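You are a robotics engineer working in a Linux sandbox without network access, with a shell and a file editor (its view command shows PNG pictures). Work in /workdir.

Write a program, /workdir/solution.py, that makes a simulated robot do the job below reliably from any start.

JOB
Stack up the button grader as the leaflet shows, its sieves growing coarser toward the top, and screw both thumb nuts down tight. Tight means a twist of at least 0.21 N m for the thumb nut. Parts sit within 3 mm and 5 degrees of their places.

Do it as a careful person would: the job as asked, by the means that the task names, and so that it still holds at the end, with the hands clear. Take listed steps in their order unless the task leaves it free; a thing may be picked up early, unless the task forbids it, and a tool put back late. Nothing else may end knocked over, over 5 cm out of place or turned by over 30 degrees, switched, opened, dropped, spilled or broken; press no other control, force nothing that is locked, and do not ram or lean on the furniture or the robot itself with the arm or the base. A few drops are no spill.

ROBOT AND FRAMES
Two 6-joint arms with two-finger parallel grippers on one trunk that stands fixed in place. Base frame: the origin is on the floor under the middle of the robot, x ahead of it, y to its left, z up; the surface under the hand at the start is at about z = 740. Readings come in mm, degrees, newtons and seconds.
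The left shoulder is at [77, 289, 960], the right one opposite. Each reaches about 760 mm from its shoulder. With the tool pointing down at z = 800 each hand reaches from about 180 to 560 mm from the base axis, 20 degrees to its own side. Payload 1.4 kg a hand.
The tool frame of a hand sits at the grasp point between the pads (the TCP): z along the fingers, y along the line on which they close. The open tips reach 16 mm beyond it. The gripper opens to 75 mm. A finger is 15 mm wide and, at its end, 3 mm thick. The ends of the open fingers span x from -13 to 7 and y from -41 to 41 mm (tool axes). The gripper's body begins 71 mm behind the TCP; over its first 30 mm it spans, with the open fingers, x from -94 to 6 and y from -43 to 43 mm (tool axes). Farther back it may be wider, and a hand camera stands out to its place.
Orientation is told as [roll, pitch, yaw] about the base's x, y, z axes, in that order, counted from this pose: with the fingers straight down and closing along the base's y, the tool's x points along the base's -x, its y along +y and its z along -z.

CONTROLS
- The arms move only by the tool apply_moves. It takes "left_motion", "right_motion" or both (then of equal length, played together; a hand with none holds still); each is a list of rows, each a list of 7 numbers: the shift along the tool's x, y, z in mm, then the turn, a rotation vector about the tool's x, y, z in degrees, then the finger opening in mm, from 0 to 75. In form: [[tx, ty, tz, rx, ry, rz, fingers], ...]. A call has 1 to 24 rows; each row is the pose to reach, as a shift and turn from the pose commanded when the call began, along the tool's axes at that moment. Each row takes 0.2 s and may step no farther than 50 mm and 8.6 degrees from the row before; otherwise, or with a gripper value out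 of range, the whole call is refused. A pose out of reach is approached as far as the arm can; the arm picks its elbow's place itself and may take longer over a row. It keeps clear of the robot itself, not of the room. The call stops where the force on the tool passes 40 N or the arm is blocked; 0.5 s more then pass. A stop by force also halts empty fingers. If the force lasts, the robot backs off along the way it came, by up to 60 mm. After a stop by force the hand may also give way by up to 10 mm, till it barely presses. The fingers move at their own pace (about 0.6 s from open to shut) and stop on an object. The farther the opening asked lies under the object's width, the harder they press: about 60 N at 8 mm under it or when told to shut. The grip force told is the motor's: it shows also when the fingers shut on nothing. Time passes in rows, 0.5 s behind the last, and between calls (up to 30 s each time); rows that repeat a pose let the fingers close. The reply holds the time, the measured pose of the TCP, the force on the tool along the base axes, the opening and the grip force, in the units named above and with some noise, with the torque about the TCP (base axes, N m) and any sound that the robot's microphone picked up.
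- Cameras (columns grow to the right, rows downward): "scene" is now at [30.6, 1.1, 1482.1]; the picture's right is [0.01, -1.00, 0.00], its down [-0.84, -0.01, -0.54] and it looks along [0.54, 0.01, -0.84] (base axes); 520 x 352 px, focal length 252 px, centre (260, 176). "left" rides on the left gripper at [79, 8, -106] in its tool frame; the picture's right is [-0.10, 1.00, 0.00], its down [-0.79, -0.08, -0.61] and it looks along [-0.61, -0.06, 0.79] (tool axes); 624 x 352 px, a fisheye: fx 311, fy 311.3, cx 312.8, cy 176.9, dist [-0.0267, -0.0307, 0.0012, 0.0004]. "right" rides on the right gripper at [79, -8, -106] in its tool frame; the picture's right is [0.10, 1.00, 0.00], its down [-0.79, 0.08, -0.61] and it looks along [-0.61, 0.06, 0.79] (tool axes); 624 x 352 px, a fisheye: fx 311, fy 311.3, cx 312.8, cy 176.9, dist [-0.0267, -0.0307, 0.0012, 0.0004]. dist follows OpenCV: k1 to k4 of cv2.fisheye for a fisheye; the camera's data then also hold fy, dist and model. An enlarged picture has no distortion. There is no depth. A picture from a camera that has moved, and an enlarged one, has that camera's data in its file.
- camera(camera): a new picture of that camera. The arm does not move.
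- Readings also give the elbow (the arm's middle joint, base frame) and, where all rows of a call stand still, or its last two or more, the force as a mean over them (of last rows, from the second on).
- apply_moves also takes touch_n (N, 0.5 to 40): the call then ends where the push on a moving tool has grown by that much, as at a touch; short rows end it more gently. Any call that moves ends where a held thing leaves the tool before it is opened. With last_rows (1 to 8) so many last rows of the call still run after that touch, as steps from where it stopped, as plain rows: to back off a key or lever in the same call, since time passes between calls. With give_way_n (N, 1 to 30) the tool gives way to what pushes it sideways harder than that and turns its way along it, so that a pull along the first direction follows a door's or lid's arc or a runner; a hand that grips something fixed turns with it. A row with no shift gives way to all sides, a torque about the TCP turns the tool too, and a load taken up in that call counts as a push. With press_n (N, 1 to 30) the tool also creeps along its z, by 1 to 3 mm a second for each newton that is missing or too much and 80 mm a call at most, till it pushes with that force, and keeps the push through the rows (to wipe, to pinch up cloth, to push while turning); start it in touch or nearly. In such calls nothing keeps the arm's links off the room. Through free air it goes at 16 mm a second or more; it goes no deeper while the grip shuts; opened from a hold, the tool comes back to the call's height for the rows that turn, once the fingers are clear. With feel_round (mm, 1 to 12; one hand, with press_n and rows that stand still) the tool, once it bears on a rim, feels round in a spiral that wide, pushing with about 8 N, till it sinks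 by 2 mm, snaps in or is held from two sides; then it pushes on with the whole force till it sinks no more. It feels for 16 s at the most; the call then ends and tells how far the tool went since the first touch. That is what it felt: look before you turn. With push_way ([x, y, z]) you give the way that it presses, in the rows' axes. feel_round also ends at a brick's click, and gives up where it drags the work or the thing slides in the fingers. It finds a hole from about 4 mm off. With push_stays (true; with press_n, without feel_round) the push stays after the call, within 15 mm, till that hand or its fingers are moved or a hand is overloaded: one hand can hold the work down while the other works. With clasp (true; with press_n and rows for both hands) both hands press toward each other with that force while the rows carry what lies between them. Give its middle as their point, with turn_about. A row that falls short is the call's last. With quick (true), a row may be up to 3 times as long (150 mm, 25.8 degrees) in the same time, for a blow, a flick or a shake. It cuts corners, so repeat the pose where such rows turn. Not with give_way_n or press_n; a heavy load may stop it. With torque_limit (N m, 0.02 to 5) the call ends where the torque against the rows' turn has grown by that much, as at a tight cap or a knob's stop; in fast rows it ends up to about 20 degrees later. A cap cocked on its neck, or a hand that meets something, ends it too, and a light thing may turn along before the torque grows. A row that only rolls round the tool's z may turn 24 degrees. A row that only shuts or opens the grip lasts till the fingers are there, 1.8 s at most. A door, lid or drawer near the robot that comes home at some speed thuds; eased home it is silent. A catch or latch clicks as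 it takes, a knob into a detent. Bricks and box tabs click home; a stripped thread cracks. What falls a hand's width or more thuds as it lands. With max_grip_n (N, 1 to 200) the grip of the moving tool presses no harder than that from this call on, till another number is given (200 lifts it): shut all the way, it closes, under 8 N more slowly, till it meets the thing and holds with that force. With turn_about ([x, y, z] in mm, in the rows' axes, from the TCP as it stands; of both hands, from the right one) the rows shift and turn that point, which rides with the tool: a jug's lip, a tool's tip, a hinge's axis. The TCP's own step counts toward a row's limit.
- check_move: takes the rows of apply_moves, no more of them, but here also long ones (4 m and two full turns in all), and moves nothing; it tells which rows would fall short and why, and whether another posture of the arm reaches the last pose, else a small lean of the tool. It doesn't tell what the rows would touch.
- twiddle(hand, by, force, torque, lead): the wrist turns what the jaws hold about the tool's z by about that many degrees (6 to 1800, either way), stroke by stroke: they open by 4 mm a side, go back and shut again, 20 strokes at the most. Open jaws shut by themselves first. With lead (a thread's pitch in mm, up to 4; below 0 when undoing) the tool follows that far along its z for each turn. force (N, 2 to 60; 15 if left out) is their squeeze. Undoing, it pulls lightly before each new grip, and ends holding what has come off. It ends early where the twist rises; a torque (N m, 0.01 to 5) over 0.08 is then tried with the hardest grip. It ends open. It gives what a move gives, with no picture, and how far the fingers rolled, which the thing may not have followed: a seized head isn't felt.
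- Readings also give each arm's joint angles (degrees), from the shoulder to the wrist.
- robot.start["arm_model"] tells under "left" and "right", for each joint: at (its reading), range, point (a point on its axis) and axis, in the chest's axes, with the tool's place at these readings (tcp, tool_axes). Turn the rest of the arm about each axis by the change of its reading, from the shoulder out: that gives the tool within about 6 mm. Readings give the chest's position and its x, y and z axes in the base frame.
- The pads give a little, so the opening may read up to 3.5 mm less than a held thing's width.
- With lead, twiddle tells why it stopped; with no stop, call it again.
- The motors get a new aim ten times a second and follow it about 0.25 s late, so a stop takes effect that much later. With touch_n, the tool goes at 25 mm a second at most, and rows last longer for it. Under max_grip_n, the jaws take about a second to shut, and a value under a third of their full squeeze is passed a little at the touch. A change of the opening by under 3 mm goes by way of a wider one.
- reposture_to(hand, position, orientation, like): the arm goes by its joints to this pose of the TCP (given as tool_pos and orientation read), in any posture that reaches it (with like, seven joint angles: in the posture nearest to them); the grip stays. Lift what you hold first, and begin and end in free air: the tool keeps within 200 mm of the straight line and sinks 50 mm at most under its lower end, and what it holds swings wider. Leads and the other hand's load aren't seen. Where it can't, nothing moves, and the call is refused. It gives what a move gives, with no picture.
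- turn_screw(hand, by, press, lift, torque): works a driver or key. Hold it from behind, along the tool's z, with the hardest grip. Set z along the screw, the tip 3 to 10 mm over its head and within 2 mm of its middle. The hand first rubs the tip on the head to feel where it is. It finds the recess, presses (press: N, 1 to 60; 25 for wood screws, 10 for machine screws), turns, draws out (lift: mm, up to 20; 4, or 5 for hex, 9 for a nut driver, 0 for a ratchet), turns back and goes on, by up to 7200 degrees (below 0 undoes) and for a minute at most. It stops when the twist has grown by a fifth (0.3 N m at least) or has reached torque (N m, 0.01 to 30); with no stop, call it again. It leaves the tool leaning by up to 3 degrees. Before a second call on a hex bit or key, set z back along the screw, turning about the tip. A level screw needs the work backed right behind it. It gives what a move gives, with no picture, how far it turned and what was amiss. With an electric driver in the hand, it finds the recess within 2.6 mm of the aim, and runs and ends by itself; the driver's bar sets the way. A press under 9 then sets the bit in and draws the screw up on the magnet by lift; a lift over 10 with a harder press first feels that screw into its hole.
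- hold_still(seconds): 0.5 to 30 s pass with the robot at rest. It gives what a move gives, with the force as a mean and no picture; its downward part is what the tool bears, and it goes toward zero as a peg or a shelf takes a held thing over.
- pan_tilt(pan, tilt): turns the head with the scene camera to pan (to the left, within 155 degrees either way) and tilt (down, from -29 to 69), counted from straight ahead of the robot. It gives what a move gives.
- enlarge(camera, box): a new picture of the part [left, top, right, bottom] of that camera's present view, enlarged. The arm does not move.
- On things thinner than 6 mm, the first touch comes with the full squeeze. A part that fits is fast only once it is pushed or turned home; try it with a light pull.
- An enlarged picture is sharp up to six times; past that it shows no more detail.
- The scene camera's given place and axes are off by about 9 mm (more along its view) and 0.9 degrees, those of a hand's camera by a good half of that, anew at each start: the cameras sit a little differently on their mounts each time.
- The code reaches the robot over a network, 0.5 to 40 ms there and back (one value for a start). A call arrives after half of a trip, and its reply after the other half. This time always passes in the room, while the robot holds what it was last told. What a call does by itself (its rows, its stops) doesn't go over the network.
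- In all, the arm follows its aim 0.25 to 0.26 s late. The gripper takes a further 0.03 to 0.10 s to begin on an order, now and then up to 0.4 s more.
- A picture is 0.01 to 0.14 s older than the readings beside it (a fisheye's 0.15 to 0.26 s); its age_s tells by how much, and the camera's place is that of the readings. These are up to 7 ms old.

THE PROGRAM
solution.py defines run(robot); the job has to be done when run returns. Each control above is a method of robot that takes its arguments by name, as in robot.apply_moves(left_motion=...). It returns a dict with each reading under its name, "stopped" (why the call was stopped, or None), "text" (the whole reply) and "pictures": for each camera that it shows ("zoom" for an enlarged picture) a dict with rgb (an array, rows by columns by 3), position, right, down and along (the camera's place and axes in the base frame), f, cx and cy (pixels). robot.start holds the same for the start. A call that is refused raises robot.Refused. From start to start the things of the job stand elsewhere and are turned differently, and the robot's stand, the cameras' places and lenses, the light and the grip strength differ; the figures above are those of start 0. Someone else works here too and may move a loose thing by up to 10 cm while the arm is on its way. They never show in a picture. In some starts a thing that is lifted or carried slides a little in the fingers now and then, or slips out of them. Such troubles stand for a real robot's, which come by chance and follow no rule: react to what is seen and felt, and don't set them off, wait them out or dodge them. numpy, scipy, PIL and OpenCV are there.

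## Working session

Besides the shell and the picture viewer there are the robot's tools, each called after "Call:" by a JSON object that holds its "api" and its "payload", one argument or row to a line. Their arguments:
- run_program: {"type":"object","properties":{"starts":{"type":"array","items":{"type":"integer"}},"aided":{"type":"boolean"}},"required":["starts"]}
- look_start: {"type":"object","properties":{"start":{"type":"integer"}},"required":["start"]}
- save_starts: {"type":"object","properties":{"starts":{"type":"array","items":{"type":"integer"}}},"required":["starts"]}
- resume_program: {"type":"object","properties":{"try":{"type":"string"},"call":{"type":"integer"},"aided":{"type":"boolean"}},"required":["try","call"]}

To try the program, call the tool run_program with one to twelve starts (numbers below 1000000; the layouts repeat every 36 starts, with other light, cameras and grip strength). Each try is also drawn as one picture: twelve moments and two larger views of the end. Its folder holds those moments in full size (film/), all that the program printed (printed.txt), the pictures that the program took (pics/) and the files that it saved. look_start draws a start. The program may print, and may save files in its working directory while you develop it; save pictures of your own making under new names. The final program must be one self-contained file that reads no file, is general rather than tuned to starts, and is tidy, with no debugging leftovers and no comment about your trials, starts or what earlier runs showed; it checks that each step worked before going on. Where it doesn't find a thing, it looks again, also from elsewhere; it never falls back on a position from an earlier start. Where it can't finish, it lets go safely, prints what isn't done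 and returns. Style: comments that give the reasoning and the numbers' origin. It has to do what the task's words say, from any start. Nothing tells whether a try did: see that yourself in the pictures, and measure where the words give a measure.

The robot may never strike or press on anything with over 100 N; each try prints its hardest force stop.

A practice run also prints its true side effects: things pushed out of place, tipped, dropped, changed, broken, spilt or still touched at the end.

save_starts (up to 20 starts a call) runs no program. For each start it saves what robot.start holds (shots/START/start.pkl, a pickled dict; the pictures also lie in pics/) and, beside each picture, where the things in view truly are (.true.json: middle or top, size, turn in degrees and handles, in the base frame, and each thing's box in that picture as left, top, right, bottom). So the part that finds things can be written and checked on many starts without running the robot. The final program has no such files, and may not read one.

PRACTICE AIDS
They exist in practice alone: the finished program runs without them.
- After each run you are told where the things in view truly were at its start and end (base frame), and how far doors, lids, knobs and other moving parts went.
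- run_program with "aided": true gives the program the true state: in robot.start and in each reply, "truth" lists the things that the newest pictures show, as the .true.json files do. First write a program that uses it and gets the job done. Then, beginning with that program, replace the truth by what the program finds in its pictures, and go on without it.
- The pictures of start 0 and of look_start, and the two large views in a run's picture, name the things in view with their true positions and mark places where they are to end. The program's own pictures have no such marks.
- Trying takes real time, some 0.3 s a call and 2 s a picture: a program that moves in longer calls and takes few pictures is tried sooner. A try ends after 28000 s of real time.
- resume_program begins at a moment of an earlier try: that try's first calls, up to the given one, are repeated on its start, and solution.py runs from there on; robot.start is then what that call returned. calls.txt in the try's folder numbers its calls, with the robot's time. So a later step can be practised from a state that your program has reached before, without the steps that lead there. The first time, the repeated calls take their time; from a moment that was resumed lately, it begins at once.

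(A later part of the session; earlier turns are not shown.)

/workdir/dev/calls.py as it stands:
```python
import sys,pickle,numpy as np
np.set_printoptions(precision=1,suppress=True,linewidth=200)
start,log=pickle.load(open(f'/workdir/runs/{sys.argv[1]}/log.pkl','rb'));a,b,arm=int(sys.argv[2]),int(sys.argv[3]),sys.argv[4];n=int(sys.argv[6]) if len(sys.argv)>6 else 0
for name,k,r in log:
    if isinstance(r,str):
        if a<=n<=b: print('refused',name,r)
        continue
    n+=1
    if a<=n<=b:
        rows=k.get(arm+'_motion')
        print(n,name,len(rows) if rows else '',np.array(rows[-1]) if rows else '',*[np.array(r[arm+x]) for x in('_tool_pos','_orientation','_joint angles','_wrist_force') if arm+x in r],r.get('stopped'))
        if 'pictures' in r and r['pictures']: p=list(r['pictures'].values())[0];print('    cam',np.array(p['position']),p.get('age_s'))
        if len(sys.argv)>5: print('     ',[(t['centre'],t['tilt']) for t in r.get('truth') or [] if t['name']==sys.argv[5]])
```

```bash
cd /workdir; cat dev/src/30_eyes.py
```

```text
# ------------------------------------------------------------------------------------ seeing

# A pixel's tone is (log red/green, log blue/green, log brightness) less the same for the table's
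# wood, which cancels each camera's cast and gain. In pictures of the parts, the hues of a paint
# lie along a short line: (one end, other end, radius, darkest, brightest). Black plastic has a
# second look where its flanks mirror the wood.
PAINTS = {'pink': [((0.42, 0.38), (0.8, 0.78), 0.16, -1.4, 0.4)],
          'purple': [((0, 0.5), (0, 0.92), 0.13, -1.4, 0.4)],
          'teal': [((-0.45, 0.02), (-1.35, 0.12), 0.11, -1.5, 0.3)],
          'orange': [((0.2, -0.33), (0.33, -1.05), 0.14, -1.4, 0.5)],
          'brass': [((0.05, -0.45), (0.13, -0.85), 0.19, -1.4, 0.7)],
          'grey': [((-0.21, 0.25), (-0.18, 0.22), 0.09, -0.6, 0.8)],
          'white': [((-0.19, 0.23), (-0.15, 0.19), 0.09, -0.25, 0.8)],
          'green': [((-0.42, 0.2), (-0.21, 0.08), 0.08, -1.7, -0.15)],
          'dark': [((-0.19, 0.27), (-0.1, 0.14), 0.09, -3, -0.55),
                   ((-0.1, 0.14), (0, 0), 0.08, -3, -1.15)],
          'wood': [((-0.02, 0.02), (0.03, -0.03), 0.08, -0.6, 0.6)]}
GOOD_FIT = 0.5      # share of an outline on edges: true fits give about 0.85, false ones 0.3
FIRM_FIT = 0.68     # the same after a search among all edges, which lifts false ones to 0.55
SIZE_DOUBT = 0.35   # by so much a blurred rim may seem too wide or too narrow
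SLIDE = np.array([2.5, 0.4, 2.5, 0.8, 3, 0.8])      # between the pads, a part moves along them
NUDGE = sliding(1.5, 1.0)                           # so far the work on it may shift the base

# The table is mapped in cells of 2 mm over all that the hands can reach.
CELL = 2.0
GRID = np.stack(np.meshgrid(np.arange(160, 800, CELL), np.arange(-540, 540, CELL),
                            indexing='ij'), axis=-1)


def camera_pose(picture):
    left, _, right = np.linalg.svd(np.c_[picture['right'], picture['down'], picture['along']])
    return pose(picture['position'], left @ right)


def sample(layer, pixels, blend=cv2.INTER_LINEAR, border=cv2.BORDER_REPLICATE):
    pixels = pixels.astype(np.float32)
    return cv2.remap(layer, pixels[..., 0], pixels[..., 1], blend, borderMode=border)


class Camera(Frame):
    def __init__(self, belief, name, picture, parent, value, sigma):
        super().__init__(belief, parent, value, sigma)
        self.name, self.wood = name, None
        self.focal, self.size = picture['f'], np.array(picture['rgb'].shape[1::-1])
        self.fisheye = picture.get('model') == 'fisheye'

    def box(self, points):
        """The part of the plain picture that holds the points, at most six times enlarged.

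        A fisheye's comes back square, and coarse if it takes in the picture's outer sixths.
        """
        local = carry(inverse(self.pose()), points)
        off_axis = np.arctan2(length(local[:, :2]), local[:, 2]).clip(0, 1.2)
        radius = self.focal * (off_axis if self.fisheye else np.tan(off_axis))
        reach = self.size / [3 if self.fisheye else 2, 2]
        pixels = (unit(local[:, :2]) * radius[:, None]).clip(-reach, reach)
        half = np.maximum(np.ptp(pixels, axis=0), self.size / 6) / 2
        half = np.minimum(half.max(), reach) if self.fisheye else half
        middle = ((pixels.min(0) + pixels.max(0)) / 2).clip(half - reach, reach - half)
        return np.r_[self.size / 2 + middle - half, self.size / 2 + middle + half].tolist()


class Sight:
    """One enlarged, and so undistorted, picture."""

    def __init__(self, picture, camera):
        self.camera, self.focal = camera, picture['f']
        self.centre = np.array([picture['cx'], picture['cy']]) - 0.5
        self.image = cv2.GaussianBlur(picture['rgb'].astype(np.float32), (0, 0), 0.8)
        self.size = np.array(self.image.shape[1::-1])
        log = np.log(self.image + 12)
        tone = np.dstack([log[..., 0] - log[..., 1], log[..., 2] - log[..., 1], log.mean(-1)])
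        if camera.wood is None:
            camera.wood = self.find_wood(tone[::4, ::4].reshape(-1, 3))
        self.tone, self.layers = tone - camera.wood, {}

    @staticmethod
    def find_wood(tones):
        """Close in on the commonest tone near that of pale wood under white light."""
        wood = np.float32([0.2, -0.28, 4.9])
        for radius in (0.2, 0.14, 0.1, 0.07):
            near = (length(tones[:, :2] - wood[:2]) < radius) & (tones[:, 2] > 4.2)
            if near.mean() > 0.05:
                wood = np.median(tones[near], axis=0)
                wood[2] = np.quantile(tones[near, 2], 0.75)     # some of it lies in shadow
        return wood

    def painted(self, colour):
        """From 0 to 1, how well each pixel matches a paint."""
        if colour not in self.layers:
            layer, light = np.float32(0), self.tone[..., 2]
            for start, end, radius, darkest, brightest in PAINTS[colour]:
                hue, line = self.tone[..., :2] - np.float32(start), np.float32(end) - start
                along = np.clip(hue @ line / (line @ line), 0, 1)
                match = np.minimum(1.5 - length(hue - along[..., None] * line) / radius,
                                   1 + np.minimum(light - darkest, brightest - light) / 0.2)
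                layer = np.maximum(layer, match.clip(0, 1))
            self.layers[colour] = np.float32(layer)
        return self.layers[colour]

    def pixels(self, local):
        return self.centre + self.focal * local[..., :2] / np.maximum(local[..., 2:], 1e-3)

    def from_above(self, colour, height):
        """A paint's matches laid out on the table's grid, for things of that height."""
        points = np.dstack([GRID, np.full(GRID.shape[:2], TABLE + height)])
        pixels = self.pixels(carry(inverse(self.camera.pose()), points)).clip(-9, 2000)
        return sample(self.painted(colour), pixels, border=cv2.BORDER_CONSTANT)


class Outline:
    """Where a picture should show a thing's edges, and how they move with the thing."""

    def __init__(self, sight, thing, scene):
        self.sight, self.thing, shape = sight, thing, thing.shape
        self.held = isinstance(thing.parent, Gripper)
        place = thing.pose()
        self.seen = inverse(sight.camera.pose()) @ place
        eye = inverse(self.seen)[:3, 3]
        self.scale = sight.focal / length(eye)                  # pixels to the mm
        self.fine = max(2, round(0.7 * self.scale))             # flutes and bevels are that big
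        points, ways = shape.edges(eye, max(9 / self.scale, 1.0))
        rays = eye - points
        side = unit(np.cross(ways, rays))
        outward = (pierced(shape.painted, points - 0.3 * side, rays, -9, 9, 0).astype(int)
                   - pierced(shape.painted, points + 0.3 * side, rays, -9, 9, 0))
        side[outward < 0] *= -1
        local = carry(self.seen, points)
        pixels = sight.pixels(local)
        keep = (local[:, 2] > 30) & ((pixels > 3) & (pixels < sight.size - 4)).all(1)
        keep &= ~pierced(shape.solids, points, rays, 0, 1, 0.25)
        for other, other_place in scene:
            if other is not thing and keep.any():
                keep[keep] = ~self.hidden(points[keep], eye, other, inverse(other_place) @ place)
        self.border = outward[keep] != 0                        # paint on one side only
        self.in_view = self.border.sum() / max(1, (outward != 0).sum())
        self.bare_rods = (shape is BASE and self.border.sum() < 10
                          and all(other.parent is not thing for other, _ in scene))
        across = (side[keep] @ self.seen[:3, :3].T)[:, :2]
        self.pixels, self.normals = pixels[keep], unit(across)
        gain = sight.focal / (local[keep, 2] * length(across))
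        # Columns: the thing's six moves, then a swelling of its border by glare and blur.
        self.slopes = np.c_[gain[:, None] * side[keep],
                            gain[:, None] * np.radians(np.cross(points, side))[keep], self.border]

    @staticmethod
    def hidden(points, eye, other, into):
        points, eye = carry(into, points), carry(into, [eye])[0]
        rays, shape = eye - points, other.shape
        if isinstance(other, Part):
            if not Tube(0, shape.radius, 0, shape.height).pierced(points, rays, 0, 1, 0).any():
                return np.zeros(len(points), bool)
            return pierced(shape.solids, points, rays, 0, 1, 0.25)
        return pierced(shape.solids, points, rays, 0, 1, -1.5)  # fingers are known less well

    def scan(self, reach):
        """Across each point in half pixels: the steps, the paint, the slope and its peaks."""
        steps = np.arange(-reach - 3, reach + 3.01, 0.5)
        lines = self.pixels[:, None] + steps[:, None] * self.normals[:, None]
        tones = sample(self.sight.image, lines, cv2.INTER_CUBIC)
        slope = length(tones[:, 7:-3] - tones[:, 3:-7]) / 2
        middle = slope[:, 1:-1]
        peak = (middle >= slope[:, :-2]) & (middle > slope[:, 2:]) & (middle > 1.5)
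        return (steps[6:-6], sample(self.sight.painted(self.thing.shape.colour), lines), slope,
                peak * middle / (middle + 5))

    def likeliest_move(self, sigma):
        """The move that brings most points onto edges of any colour, and what share it gains.

        Random moves are tried, then ever smaller changes to the best of them.
        """
        steps, _, _, peaks = self.scan(50)
        near = np.max([np.roll(peaks, k, 1) * math.exp(-(k / self.fine / 1.5) ** 2)
                       for k in range(-3 * self.fine, 3 * self.fine + 1)], axis=0)

        def merit(moves):
            index = (2 * (moves @ self.slopes[:, :6].T - steps[0])).round().clip(0, len(steps) - 1)
            return (near[np.arange(len(near)), index.astype(int)].mean(1)
                    - 0.004 * ((moves / sigma) ** 2).sum(1))
        dice, best = np.random.default_rng(0), np.zeros((30, 6))
        for share in (1, 0.4, 0.2, 0.1, 0.05):
            moves = np.r_[best, best.repeat(100, 0) + share * sigma * dice.normal(size=(3000, 6))]
            best = moves[np.argsort(-merit(moves))[:30]]
        return best[0], -np.diff(merit(best[0] * [[1], [0]]))[0]

    def search(self, reach):
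        """Find the picture's edge near each point: its offset and how much to trust it.

        From far off only a step out of the thing's paint counts; from close by any edge does.
        """
        steps, paint, slope, peaks = self.scan(reach)
        step_out = np.clip(paint[:, 1:-11] - paint[:, 11:-1], 0, 1)
        close = reach <= self.fine + 1
        strength = peaks * np.where(self.border[:, None] & (not self.held),
                                    step_out + 0.15 * close, 0.4 * close)
        rows = np.arange(len(peaks))
        best = (strength * np.exp(-(steps / reach) ** 2)).argmax(1)
        before, top, after = (slope[rows, best + k] for k in range(3))
        self.trust = strength[rows, best]
        self.offsets = steps[best] + np.clip(
            0.25 * (before - after) / np.minimum(before - 2 * top + after, -1e-6), -0.5, 0.5)
        self.inside = paint[:, :paint.shape[1] // 2].max(1)

    def score(self):
        """The share of the outline that lies on edges; less if the paint inside is wrong.

        A bar that has been pushed lengthwise still fits with its long sides. So the share is
        taken for that shift of the thing which the edges vouch for least.
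        """
        if len(self.pixels) < 10:
            return 0.0
        self.search(self.fine)
        hit = (self.trust > 0) & (abs(self.offsets) < 0.7 * self.fine)
        if self.held or self.bare_rods:                     # only their plain edges are fitted
            return hit.mean()
        weights = np.where(self.border, 1, 0.55)            # inner edges are often too faint
        shifts = self.slopes[:, :2] * weights[:, None]
        floor = 0.02 * (shifts ** 2).sum() * np.eye(2)      # a shift that hardly shows is no loss
        share = eigvalsh((shifts.T * hit) @ shifts + hit.mean() * floor, shifts.T @ shifts + floor)
        return min(share[0], self.paint() + 0.3)

    def paint(self):
        """After a search: the share of the border that has the right paint inside."""
        telling = self.border.sum() >= max(10, len(self.border) / 5)
        return (self.inside[self.border] > 0.25).mean() if telling else 1.0

    def contrast(self, reach):
        """For every shift of up to reach quarter-size pixels: paint inside less paint outside."""
        small = cv2.resize(self.sight.painted(self.thing.shape.colour), None, fx=0.25, fy=0.25,
                           interpolation=cv2.INTER_AREA)
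        small = np.pad(small, reach + 4, mode='edge')
        total = np.zeros((2 * reach + 1,) * 2)
        for sign in (1, -1):
            spots = (self.pixels - sign * 7 * self.normals)[self.border]
            for x, y in ((spots + 0.5) // 4 + 4).astype(int):
                total += sign * small[y:y + 2 * reach + 1, x:x + 2 * reach + 1]
        return total

    def relief(self):
        """The share of the border with the paint inside and not outside; less if most is hidden."""
        return self.contrast(0).sum() / max(1, self.border.sum()) * min(1, 2 * self.in_view - 0.5)

    def knob(self):
        """How much darker a lid's middle is than its disc: about 1, and 0 for the pan."""
        spots = [(0, 0, 26), (30, 0, 10), (-30, 0, 10), (0, 30, 10), (0, -30, 10)]
        light = sample(self.sight.tone, self.sight.pixels(carry(self.seen, spots))[None])[0, :, 2]
        return np.median(light[1:]) - light[0]


Fit = namedtuple('Fit', 'score shape belief')


class Eyes:
    """Takes pictures and corrects the belief by them."""

    def __init__(self, robot, belief, parts):
        self.robot, self.belief, self.parts, self.base = robot, belief, parts, parts[0]
        self.grippers, self.table, self.clear = [], None, None
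        self.credit = np.ones(GRID.shape[:2])

    def shoot(self, camera, points):
        reply = self.robot.enlarge(camera=camera.name, box=camera.box(points))
        return Sight(reply['pictures']['zoom'], camera)

    @staticmethod
    def around(parts, margin):
        """The corners of a box about each part."""
        return np.vstack([carry(part.pose(), box_about(part.shape, margin)) for part in parts])

    def outlines(self, sight, things):
        scene = [(other, other.pose()) for other in self.parts if other.known]
        scene += [(hand, hand.pose()) for hand in self.grippers]
        return [Outline(sight, thing, scene) for thing in things]

    def doubt(self, sight, outlines):
        """How the belief's errors move each thing before the camera, and the covariance of that.

        To it comes what no belief explains: shapes true to a tenth of a millimetre, borders that
        swell or shrink by some tenths of a pixel, and so a doubt in the distance that size tells.
        """
        camera, links, noises = sight.camera.jacobian(), [], []
        for line in outlines:
            links += [line.thing.jacobian() - transfer(line.seen) @ camera, 0 * camera[:1]]
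            depth = np.r_[inverse(line.seen)[:3, 3] * SIZE_DOUBT / line.thing.shape.radius, 0, 0, 0]
            noises += [np.diag(loose(0.08, 0.1) ** 2) + np.outer(depth, depth),
                       0.4 ** 2 + (0.12 * line.scale) ** 2]
        link = np.vstack(links)
        return link, link @ self.belief.cov @ link.T + block_diag(*noises)

    def absorb(self, sight, things, guess=None):
        """An iterated Kalman update by the things' edges; gives each thing's score.

        With a guess at the first thing's error, only the edges close to that guess count.
        """
        belief, unsure = self.belief, 1.0
        saved, error = belief.save(), np.zeros(len(self.belief.cov))
        if guess is not None:
            error[things[0].slots], unsure = guess, 0.0
            belief.restore(saved, error)
        for round_ in range(10):
            outlines = [line for line in self.outlines(sight, things) if len(line.pixels)]
            if not outlines:
                belief.restore(saved)
                return dict.fromkeys(things, 0.0)
            link, spread = self.doubt(sight, outlines)
            slopes = block_diag(*(line.slopes for line in outlines))
            owner = np.repeat(np.arange(len(outlines)), [len(line.pixels) for line in outlines])
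            blur = np.sqrt(((slopes @ spread) * slopes).sum(1))
            blur = np.array([np.quantile(blur[owner == k], 0.9) for k in range(len(outlines))])
            fine = np.array([line.fine for line in outlines])
            reach = np.maximum(fine, np.clip(3 * blur, 3, 30) * unsure).round()
            if unsure == 1 and round_ == 0 and blur.min() > 5:
                # Too unsure to tell edges apart: first slide all outlines together.
                cells = int(min(3.5 * blur.max(), 160) / 4)
                total = sum(line.contrast(cells) for line in outlines)
                slide = 4 * (np.array(np.unravel_index(total.argmax(), total.shape))[::-1] - cells)
                offsets = np.concatenate([line.normals @ slide for line in outlines])
                trust, reach = np.ones(len(offsets)), np.full(len(outlines), 200.0)
            else:
                for line, far in zip(outlines, reach):
                    line.search(far)
                offsets = np.concatenate([line.offsets for line in outlines])
                trust = np.concatenate([line.trust for line in outlines])
                unsure *= 0.64
            prior, moves = -link @ error, np.zeros(len(spread))
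            for narrow in (1.2, 0.6, 0.36, 0.24, 0.2):      # outliers count less and less
                miss = (offsets - slopes @ moves) / np.maximum(0.8, narrow * reach[owner])
                weight = trust / (1 + miss ** 2) ** 2 / np.clip(0.15 * reach[owner], 0.5, 8) ** 2
                facts = slopes.T @ (weight[:, None] * slopes)
                blend = np.linalg.inv(np.eye(len(spread)) + facts @ spread)
                pull = blend @ (slopes.T @ (weight * offsets) - facts @ prior)
                moves = prior + spread @ pull
            error = saved[1] @ link.T @ pull
            belief.restore(saved, error)
            if round_ >= 2 and (reach == fine).all() and abs(slopes @ moves).mean() < 0.3:
                break
        cov = belief.cov - belief.cov @ link.T @ blend @ facts @ link @ belief.cov
        belief.cov = (cov + cov.T) / 2
        return {line.thing: line.score() for line in self.outlines(sight, things)}

    def recover(self, sight, part):
        """Fit a part afresh that is not quite where it should be; keep the fit if it is good."""
        saved = self.belief.save()
        for shift, angle in ((3, 3), (12, 8)):
            part.loosen(sliding(shift, angle) if part.parent is None else loose(shift / 2, angle))
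            if self.absorb(sight, [part])[part] >= FIRM_FIT:
                return True
            self.belief.restore(saved)
        return False

    def follow(self, sight, line, sigma):
        """Fit a part that may have moved by about sigma, by edges alone, as metal mirrors."""
        part, saved, fits = line.thing, self.belief.save(), []
        for size in (1, 0.5, 2):
            move, gain = line.likeliest_move(size * sigma)
            part.loosen(sigma / 20 + abs(move) * (gain > 0.1))
            fits.append((self.absorb(sight, [part], move)[part], self.belief.save()))
            self.belief.restore(saved)
            if fits[-1][0] > 0.85:
                break
        score, fit = max(fits, key=lambda fit: fit[0])
        if score >= FIRM_FIT:
            self.belief.restore(fit)
        return score >= FIRM_FIT

    def regain(self, sight, grader):
        """Doubt the places of base and hand as far as it takes to fit the grader as a whole.

        It may have been pushed, and at full stretch an arm strays from its model by some 5 mm.
        """
        saved = self.belief.save()
        for shift in (0, 3, 8):
            self.base.loosen(sliding(shift, shift / 2))
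            sight.camera.parent.loosen(loose(shift, shift / 5))
            doubted, scores = self.belief.save(), self.absorb(sight, grader)
            if np.mean(list(scores.values())) >= (FIRM_FIT if shift else GOOD_FIT):
                return self.belief.restore(doubted)
            self.belief.restore(saved)

    def study(self, sight, wanted=(), calibrated=True):
        """Fit all that a picture should show well enough; tells for each part if it fitted.

        The base's bare rods alone will do to fit it, but only where the camera's place is known.
        """
        found, shown = {}, {}
        for line in self.outlines(sight, [part for part in self.parts if part.known]):
            part, enough = line.thing, line.border.sum() >= 10
            if part is self.base and calibrated and len(line.pixels) >= 30:
                found[part] = self.follow(sight, line, NUDGE)
            if enough and line.held:
                found[part] = self.follow(sight, line, SLIDE)
            elif enough and (line.in_view > 0.2 or part in wanted) and not found.get(part):
                shown[part] = line
        grader = [part for part in self.parts if part is self.base or part.seated]
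        if set(grader) & set(wanted) and set(grader) & set(shown) and not found.get(self.base):
            self.regain(sight, [part for part in grader if part in shown])
        things, saved = list(shown), self.belief.save()
        scores = self.absorb(sight, things)
        fitted = [thing for thing in things if scores[thing] >= GOOD_FIT]
        if len(fitted) < len(things):
            self.belief.restore(saved)
            self.absorb(sight, fitted)
        for part, line in shown.items():
            found[part] = part in fitted
            if not (found[part] or part.seated) and (part in wanted or line.in_view > 0.6):
                found[part] = self.recover(sight, part)
                if not found[part] and part.parent is None and line.in_view > 0.6:
                    line.search(3)
                    part.known = line.paint() > 0.3     # else it has gone
        return found

    def map_table(self, sights):
        """Mark the bare wood, and as the table all that the largest stretch of it spans."""
        wood = np.max([sight.from_above('wood', 0) for sight in sights], axis=0)
        self.clear = cv2.blur(wood, (3, 3)) > 0.4
        broad = cv2.morphologyEx(np.uint8(self.clear), cv2.MORPH_OPEN, np.ones((9, 9)))
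        _, labels, sizes, _ = cv2.connectedComponentsWithStats(broad)
        if len(sizes) < 2:
            raise Trouble('the table is not to be seen')
        spots = cv2.findNonZero(np.uint8(labels == 1 + sizes[1:, cv2.CC_STAT_AREA].argmax()))
        self.table = cv2.fillConvexPoly(0 * broad, cv2.convexHull(spots), 1) > 0

    @staticmethod
    def stencil(part, yaw):
        """A part's painted top and a strip around it, as weights on the table's grid."""
        span = np.arange(-62, 63) * CELL
        spots = np.stack(np.meshgrid(span, span, indexing='ij'), -1)
        out = footprint(part, spin(yaw), spots)
        rim = 8 if 'sieve' in part.name else 99                 # the wood shows through a mesh
        inner, outer = (out < 0) & (out > -rim), (out > 6) & (out < 16)
        return np.float32(inner / inner.sum() - outer / outer.sum())

    def candidates(self, part, sights):
        """The likeliest places for a part that no known part takes up, best first."""
        shape, eye = part.shape.upright, sights[0].camera.pose()[:3, 3]
        height = {BASE: 13, LID: 10, NUT: 17}.get(shape, shape.height)

        def layer(colour, z):
            return np.max([sight.from_above(colour, z) for sight in sights], axis=0)

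        def weighed(picture, stencil):
            return cv2.filter2D(picture, -1, stencil, borderType=cv2.BORDER_REPLICATE)

        paint, wood = layer(shape.colour, height), layer('wood', 0)
        yaws = range(0, 180, 10) if shape in (BASE, BAR) else [0]
        stencils = [self.stencil(part, yaw) for yaw in yaws]
        # Leaflets and shadows match some paints too, but they do not have wood all round them.
        match = np.array([weighed(paint, stencil)
                          * np.clip(-1.5 * weighed(wood, stencil.clip(None, 0)), 0.2, 1)
                          for stencil in stencils])
        match *= self.credit * cv2.dilate(np.uint8(self.table), np.ones((21, 21)))
        if shape is LID:        # its black knob tells it from the pan
            match = (match + np.minimum(match, cv2.blur(layer('dark', 24), (7, 7)))) / 2
        for other in self.parts:
            if other.known and on_table(other.pose()):
                match[:, footprint(other) < min(shape.radius, 16) - 6] = 0
        for _ in range(7):
            k, i, j = np.unravel_index(match.argmax(), match.shape)
            if match[k, i, j] < 0.15:
                return
            place = pose([*GRID[i, j], TABLE]) @ spin(yaws[k])
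            # What stands high, like the lid's knob on the stack, seems to lie on the table behind.
            top = carry(place, [[0, 0, height]])
            if shape is BASE or not any(Outline.hidden(top, eye, other, inverse(other.pose()))
                                        for other in self.parts if other.seated):
                yield place
            match[:, footprint(part, place) < 14] = 0

    def fits_near(self, part, place, sight):
        """Fits of a part near a place on the table, in every way that it may lie there."""
        saved, upright = self.belief.save(), part.shape.upright
        for shape in [upright, *(FALLEN[upright] if part.maybe_fallen else [])]:
            fallen, part.shape = shape is not upright, shape
            for yaw in range(0, 360, 30) if fallen and shape.faces else [0]:
                part.put(None, place @ spin(yaw), sliding(6, 12 if fallen else 6))
                score = self.absorb(sight, [part])[part]
                if upright in FALLEN:
                    # So small an outline fits clutter by chance, so its paint must stand out too.
                    # The mean of both shares is over 0.65 for true fits, under 0.55 for false ones.
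                    score = (score + self.outlines(sight, [part])[0].relief()) / 2 - 0.08
                if upright is LID:      # from above, its own edges are fainter than the pan's
                    score = min(score + 0.1, self.outlines(sight, [part])[0].knob())
                yield Fit(score - 0.02 * fallen, shape, self.belief.save())
                self.belief.restore(saved)
        part.shape = upright

    def settle(self, part, views):
        """Try places in turn, each with its picture, till one fits firmly; keep the best fit."""
        best = None
        for place, sight in views:
            fit = max(self.fits_near(part, place, sight), key=lambda fit: fit.score)
            # The likelier places come first, so a later one has to be clearly better.
            if fit.score >= (best.score + 0.15 if best else GOOD_FIT):
                best = fit
                if fit.score >= FIRM_FIT:
                    break
        part.known = best is not None
        if best:
            part.shape, part.dismissed = best.shape, False
            self.belief.restore(best.belief)

    def dismiss(self, part):
        """Forget where a part is, and from now on trust less in what seems to lie there."""
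        part.known, part.dismissed = False, True
        self.credit[footprint(part) < 10] /= 2

    def find(self, part, sights):
        """Try the likely places of a part and its last one, each in a close picture."""
        last, places = part.pose(), list(self.candidates(part, sights))
        if last[2, 3]:          # it has been seen before
            part.maybe_fallen = part.shape.upright in FALLEN
            places += [] if part.dismissed else [levelled(last)]
        # The base's two rods must not be taken for each other.
        places = [place @ spin(180 * (place[:3, 0] @ last[:3, 0] < 0)) for place in places]
        corners = box_about(part.shape, 25)
        self.settle(part, ((place, self.shoot(sights[0].camera, carry(place, corners)))
                           for place in places))


def box_about(shape, margin):
    x, y = shape.radius + margin, (16 if shape is BAR else shape.radius) + margin
    return list(itertools.product((-x, x), (-y, y), (-margin / 2, shape.height + margin / 2)))


def footprint(part, place=None, points=GRID, spread=False):
    """How far spots on the table lie outside a part's ground plan.

    With spread the plan takes in what the part hides from the scene camera, some 0.6 of its
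    height behind it.
    """
    place = part.pose() if place is None else place
    if spread:
        behind = 0.6 * min(part.shape.height, 35) * unit(place[:2, 3])
        return np.minimum(footprint(part, place, points), footprint(part, place, points - behind))
    local = (points - place[:2, 3]) @ place[:2, :2]
    if part.shape in (BASE, BAR):
        over = abs(local) - ([85, 57.5] if part.shape is BASE else [83, 16])
        return length(over.clip(0)) + over.max(-1).clip(None, 0)
    return length(local) - part.shape.radius
```

```bash
cd /workdir/dev; export OMP_NUM_THREADS=1 OPENBLAS_NUM_THREADS=1; python3 calls.py 038_start224 314 324 left; cat v.sh; ls ../runs | tail -15
```

```text
314 apply_moves 24 [ 270.7  242.4 -169.8  -16.6   20.8  -46.3   36. ] [329.9 448.  991.7] [ 2.  -7.7 25.8] [-27.5  10.3   0.   89.8  72.1  91.7  -1.7] [4.2 2.1 0.6] None
315 apply_moves 10 [ 76.1  62.1  -7.8  -1.2   7.2 -14.6  36. ] [233.5 470.9 992.4] [ 2.  -1.3 40.6] [-42.8   2.1   0.   99.5  77.1  92.   -2.2] [2.7 2.  0.8] None
316 reposture_to   [231.4 472.1 992.1] [ 0.6 -1.1 40.4] [-44.1   2.2   0.   99.5  77.2  90.6  -3.6] [-0.4 -0.8  0.2] None
317 enlarge   None
    cam [  27.     0.  1478.5] 0.041
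318 enlarge   None
    cam [  27.1    0.  1478.5] 0.027
319 apply_moves 24 [  10.6 -270.2  117.4   11.7   -9.1   77.8   46. ] [396.6 259.4 877.4] [ -2.5 -13.6 -37.1] [  6.2  17.    0.  107.8  44.8  80.9 -30.4] [-2.8  0.5  1.9] None
320 apply_moves 15 [ -66.3 -145.    83.2    8.9   -6.    40.    46. ] [395.2 163.4 845.4] [ -0.8 -17.5 -60.4] [ 21.1  21.5   0.  109.8  35.5  78.4 -38.1] [0.8 0.7 0.8] stopped in row 9 (left hand): the force on the tool passed its limit at 40 N (the readings are from after the stop); the commanded pose is now the measured one
321 reposture_to   [395.3 163.7 845.4] [ -0.8 -17.5 -60.3] [ 21.   21.5   0.  109.8  35.5  78.3 -38.1] [-0.8  0.6  0.2] None
322 apply_moves 11 [-42.8 -55.8  36.2   7.3 -25.   17.5  46. ] [373.3  92.4 824.9] [  2.  -42.2 -79.7] [ 24.1  17.4   0.  128.6   5.2  57.7 -46.4] [ 0.  -0.8  0.3] None
323 apply_moves 3 [17.4 -0.2 10.3  0.6  1.  -1.2 46. ] [372.3  96.7 808.6] [  0.9 -41.5 -79.2] [ 23.5  20.1   0.  129.1   3.4  57.4 -47.2] [-0.5 -1.4  2.1] None
324 hold_still   [372.2  96.7 808.6] [  0.9 -41.5 -79.2] [ 23.5  20.1   0.  129.1   3.4  57.4 -47.2] [-1.3 -1.3  2.2] None
#!/bin/sh
# usage: v.sh run from to  (notes between two call numbers)
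awk -v a=$2 -v b=$3 '{n=substr($1,2)+0; if (n>=a && n<=b) print}' /workdir/runs/$1/notes.txt | grep -v "${4:-  fit p}" | grep -v "joints allow" | sed 's/np.float64//g' | cut -c1-${5:-170}
036_start193
036_start194
036_start196
036_start198
037_start196
038_start218
038_start220
038_start221
038_start224
038_start225
038_start226
038_start227
038_start228
038_start231
038_start232
```

```bash
cd /workdir; ls runs/038_start224 runs/038_start224/film | head -60; dev/v.sh 038_start224 300 325 | head -60; grep -n "^3[12][0-9]" runs/038_start224/calls.txt | cut -c1-200 | head -30
```

```text
runs/038_start224:
calls.txt
ck_107.bin
ck_143.bin
ck_176.bin
ck_189.bin
ck_220.bin
ck_233.bin
ck_274.bin
ck_318.bin
ck_321.bin
ck_361.bin
ck_399.bin
ck_438.bin
ck_51.bin
ck_587.bin
ck_71.bin
ck_770.bin
film
film.png
fit
log.pkl
notes.txt
pics
printed.txt
solution.py

runs/038_start224/film:
00_0s.png
01_37s.png
02_91s.png
03_152s.png
04_216s.png
05_337s.png
06_468s.png
07_717s.png
08_839s.png
09_982s.png
10_1211s.png
11_1397s.png
[301 448s] look enter base! lid pink teal oran purp coll [ 0.9   1.26 13.49]
[301 448s]   err base(-7.9,1.8,-0.3) purp(-7.7,1.9,-0.4) lid(-7.6,1.5,0.1)
[302 451s] down 2.0 True [-0.43 -0.05  1.92] [1.2, 0.2, 1.0]
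[303 452s] down -1.5 True [ 1.03 -0.38  0.29] [2.7, 0.1, 3.3]
[305 453s] look look_at_stack base lid catc! pink teal oran purp coll [ 1.05 -0.64  0.25]
[305 453s]   err base(-8.0,1.9,-0.3) purp(-7.5,1.6,-0.4) lid(-8.3,1.9,-0.1)
[308 455s] look look_at_stack base lid catc! pink teal oran purp coll [0.3  0.01 0.75]
[308 455s]   err base(-8.0,1.9,-0.3) purp(-7.2,1.6,-0.3) lid(-7.6,1.8,0.4)
[308 455s] release lid
[312 460s] look release base! catc! pink teal oran purp lid coll [0.45 0.08 0.42]
[312 460s]   err base(-8.0,1.9,-0.3) lid(-7.6,1.8,0.1)
[313 463s] SEATED lid [0.45 0.08 0.  ] ca[0. 1.] pi[0. 0.] te[1. 1.] or[1. 1.] pu[0. 0.] li[0. 0.]
[317 471s] SEATSCORE lid empty [0.3] there [0.98]
[318 471s] CHECKPOINT 318
[318 471s] PICK clamp bar (0.89, 'left', 20, -79.33805646843602, 60, array([ 0., -0., -0.]))
[320 480s]   TEXT stopped in row 9 (left hand): the force on the tool passed its limit at 40 N (the readings are from after the stop); the commanded pose is now the measu
[321 481s] TROUBLE Mishap: the left arm stopped: stopped in row 9 (left hand): the force on the tool passed its limit at 40 N (the readings are from after the stop); the 
[321 481s] CHECKPOINT 321
[321 481s] PICK clamp bar (1.92, 'left', 41, -79.33805646843602, 60, array([ 0., -0., -0.]))
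[325 486s] look pick clam coll thum False
[325 486s]   err base(-8.0,1.9,-0.3) clam(-8.3,2.2,-0.0)
310:310 459.0 s apply_moves
311:311 460.0 s hold_still
312:312 460.0 s enlarge
313:313 462.8 s apply_moves
314:314 468.2 s apply_moves
315:315 470.7 s apply_moves
316:316 471.4 s reposture_to
317:317 471.4 s enlarge
318:318 472.0 s enlarge
319:319 478.2 s apply_moves
320:320 480.4 s apply_moves
321:321 481.1 s reposture_to
322:322 484.2 s apply_moves
323:323 485.3 s apply_moves
324:324 486.4 s hold_still
325:325 486.4 s enlarge
326:326 488.0 s apply_moves
327:327 489.0 s hold_still
328:328 489.0 s enlarge
329:329 491.6 s apply_moves
```

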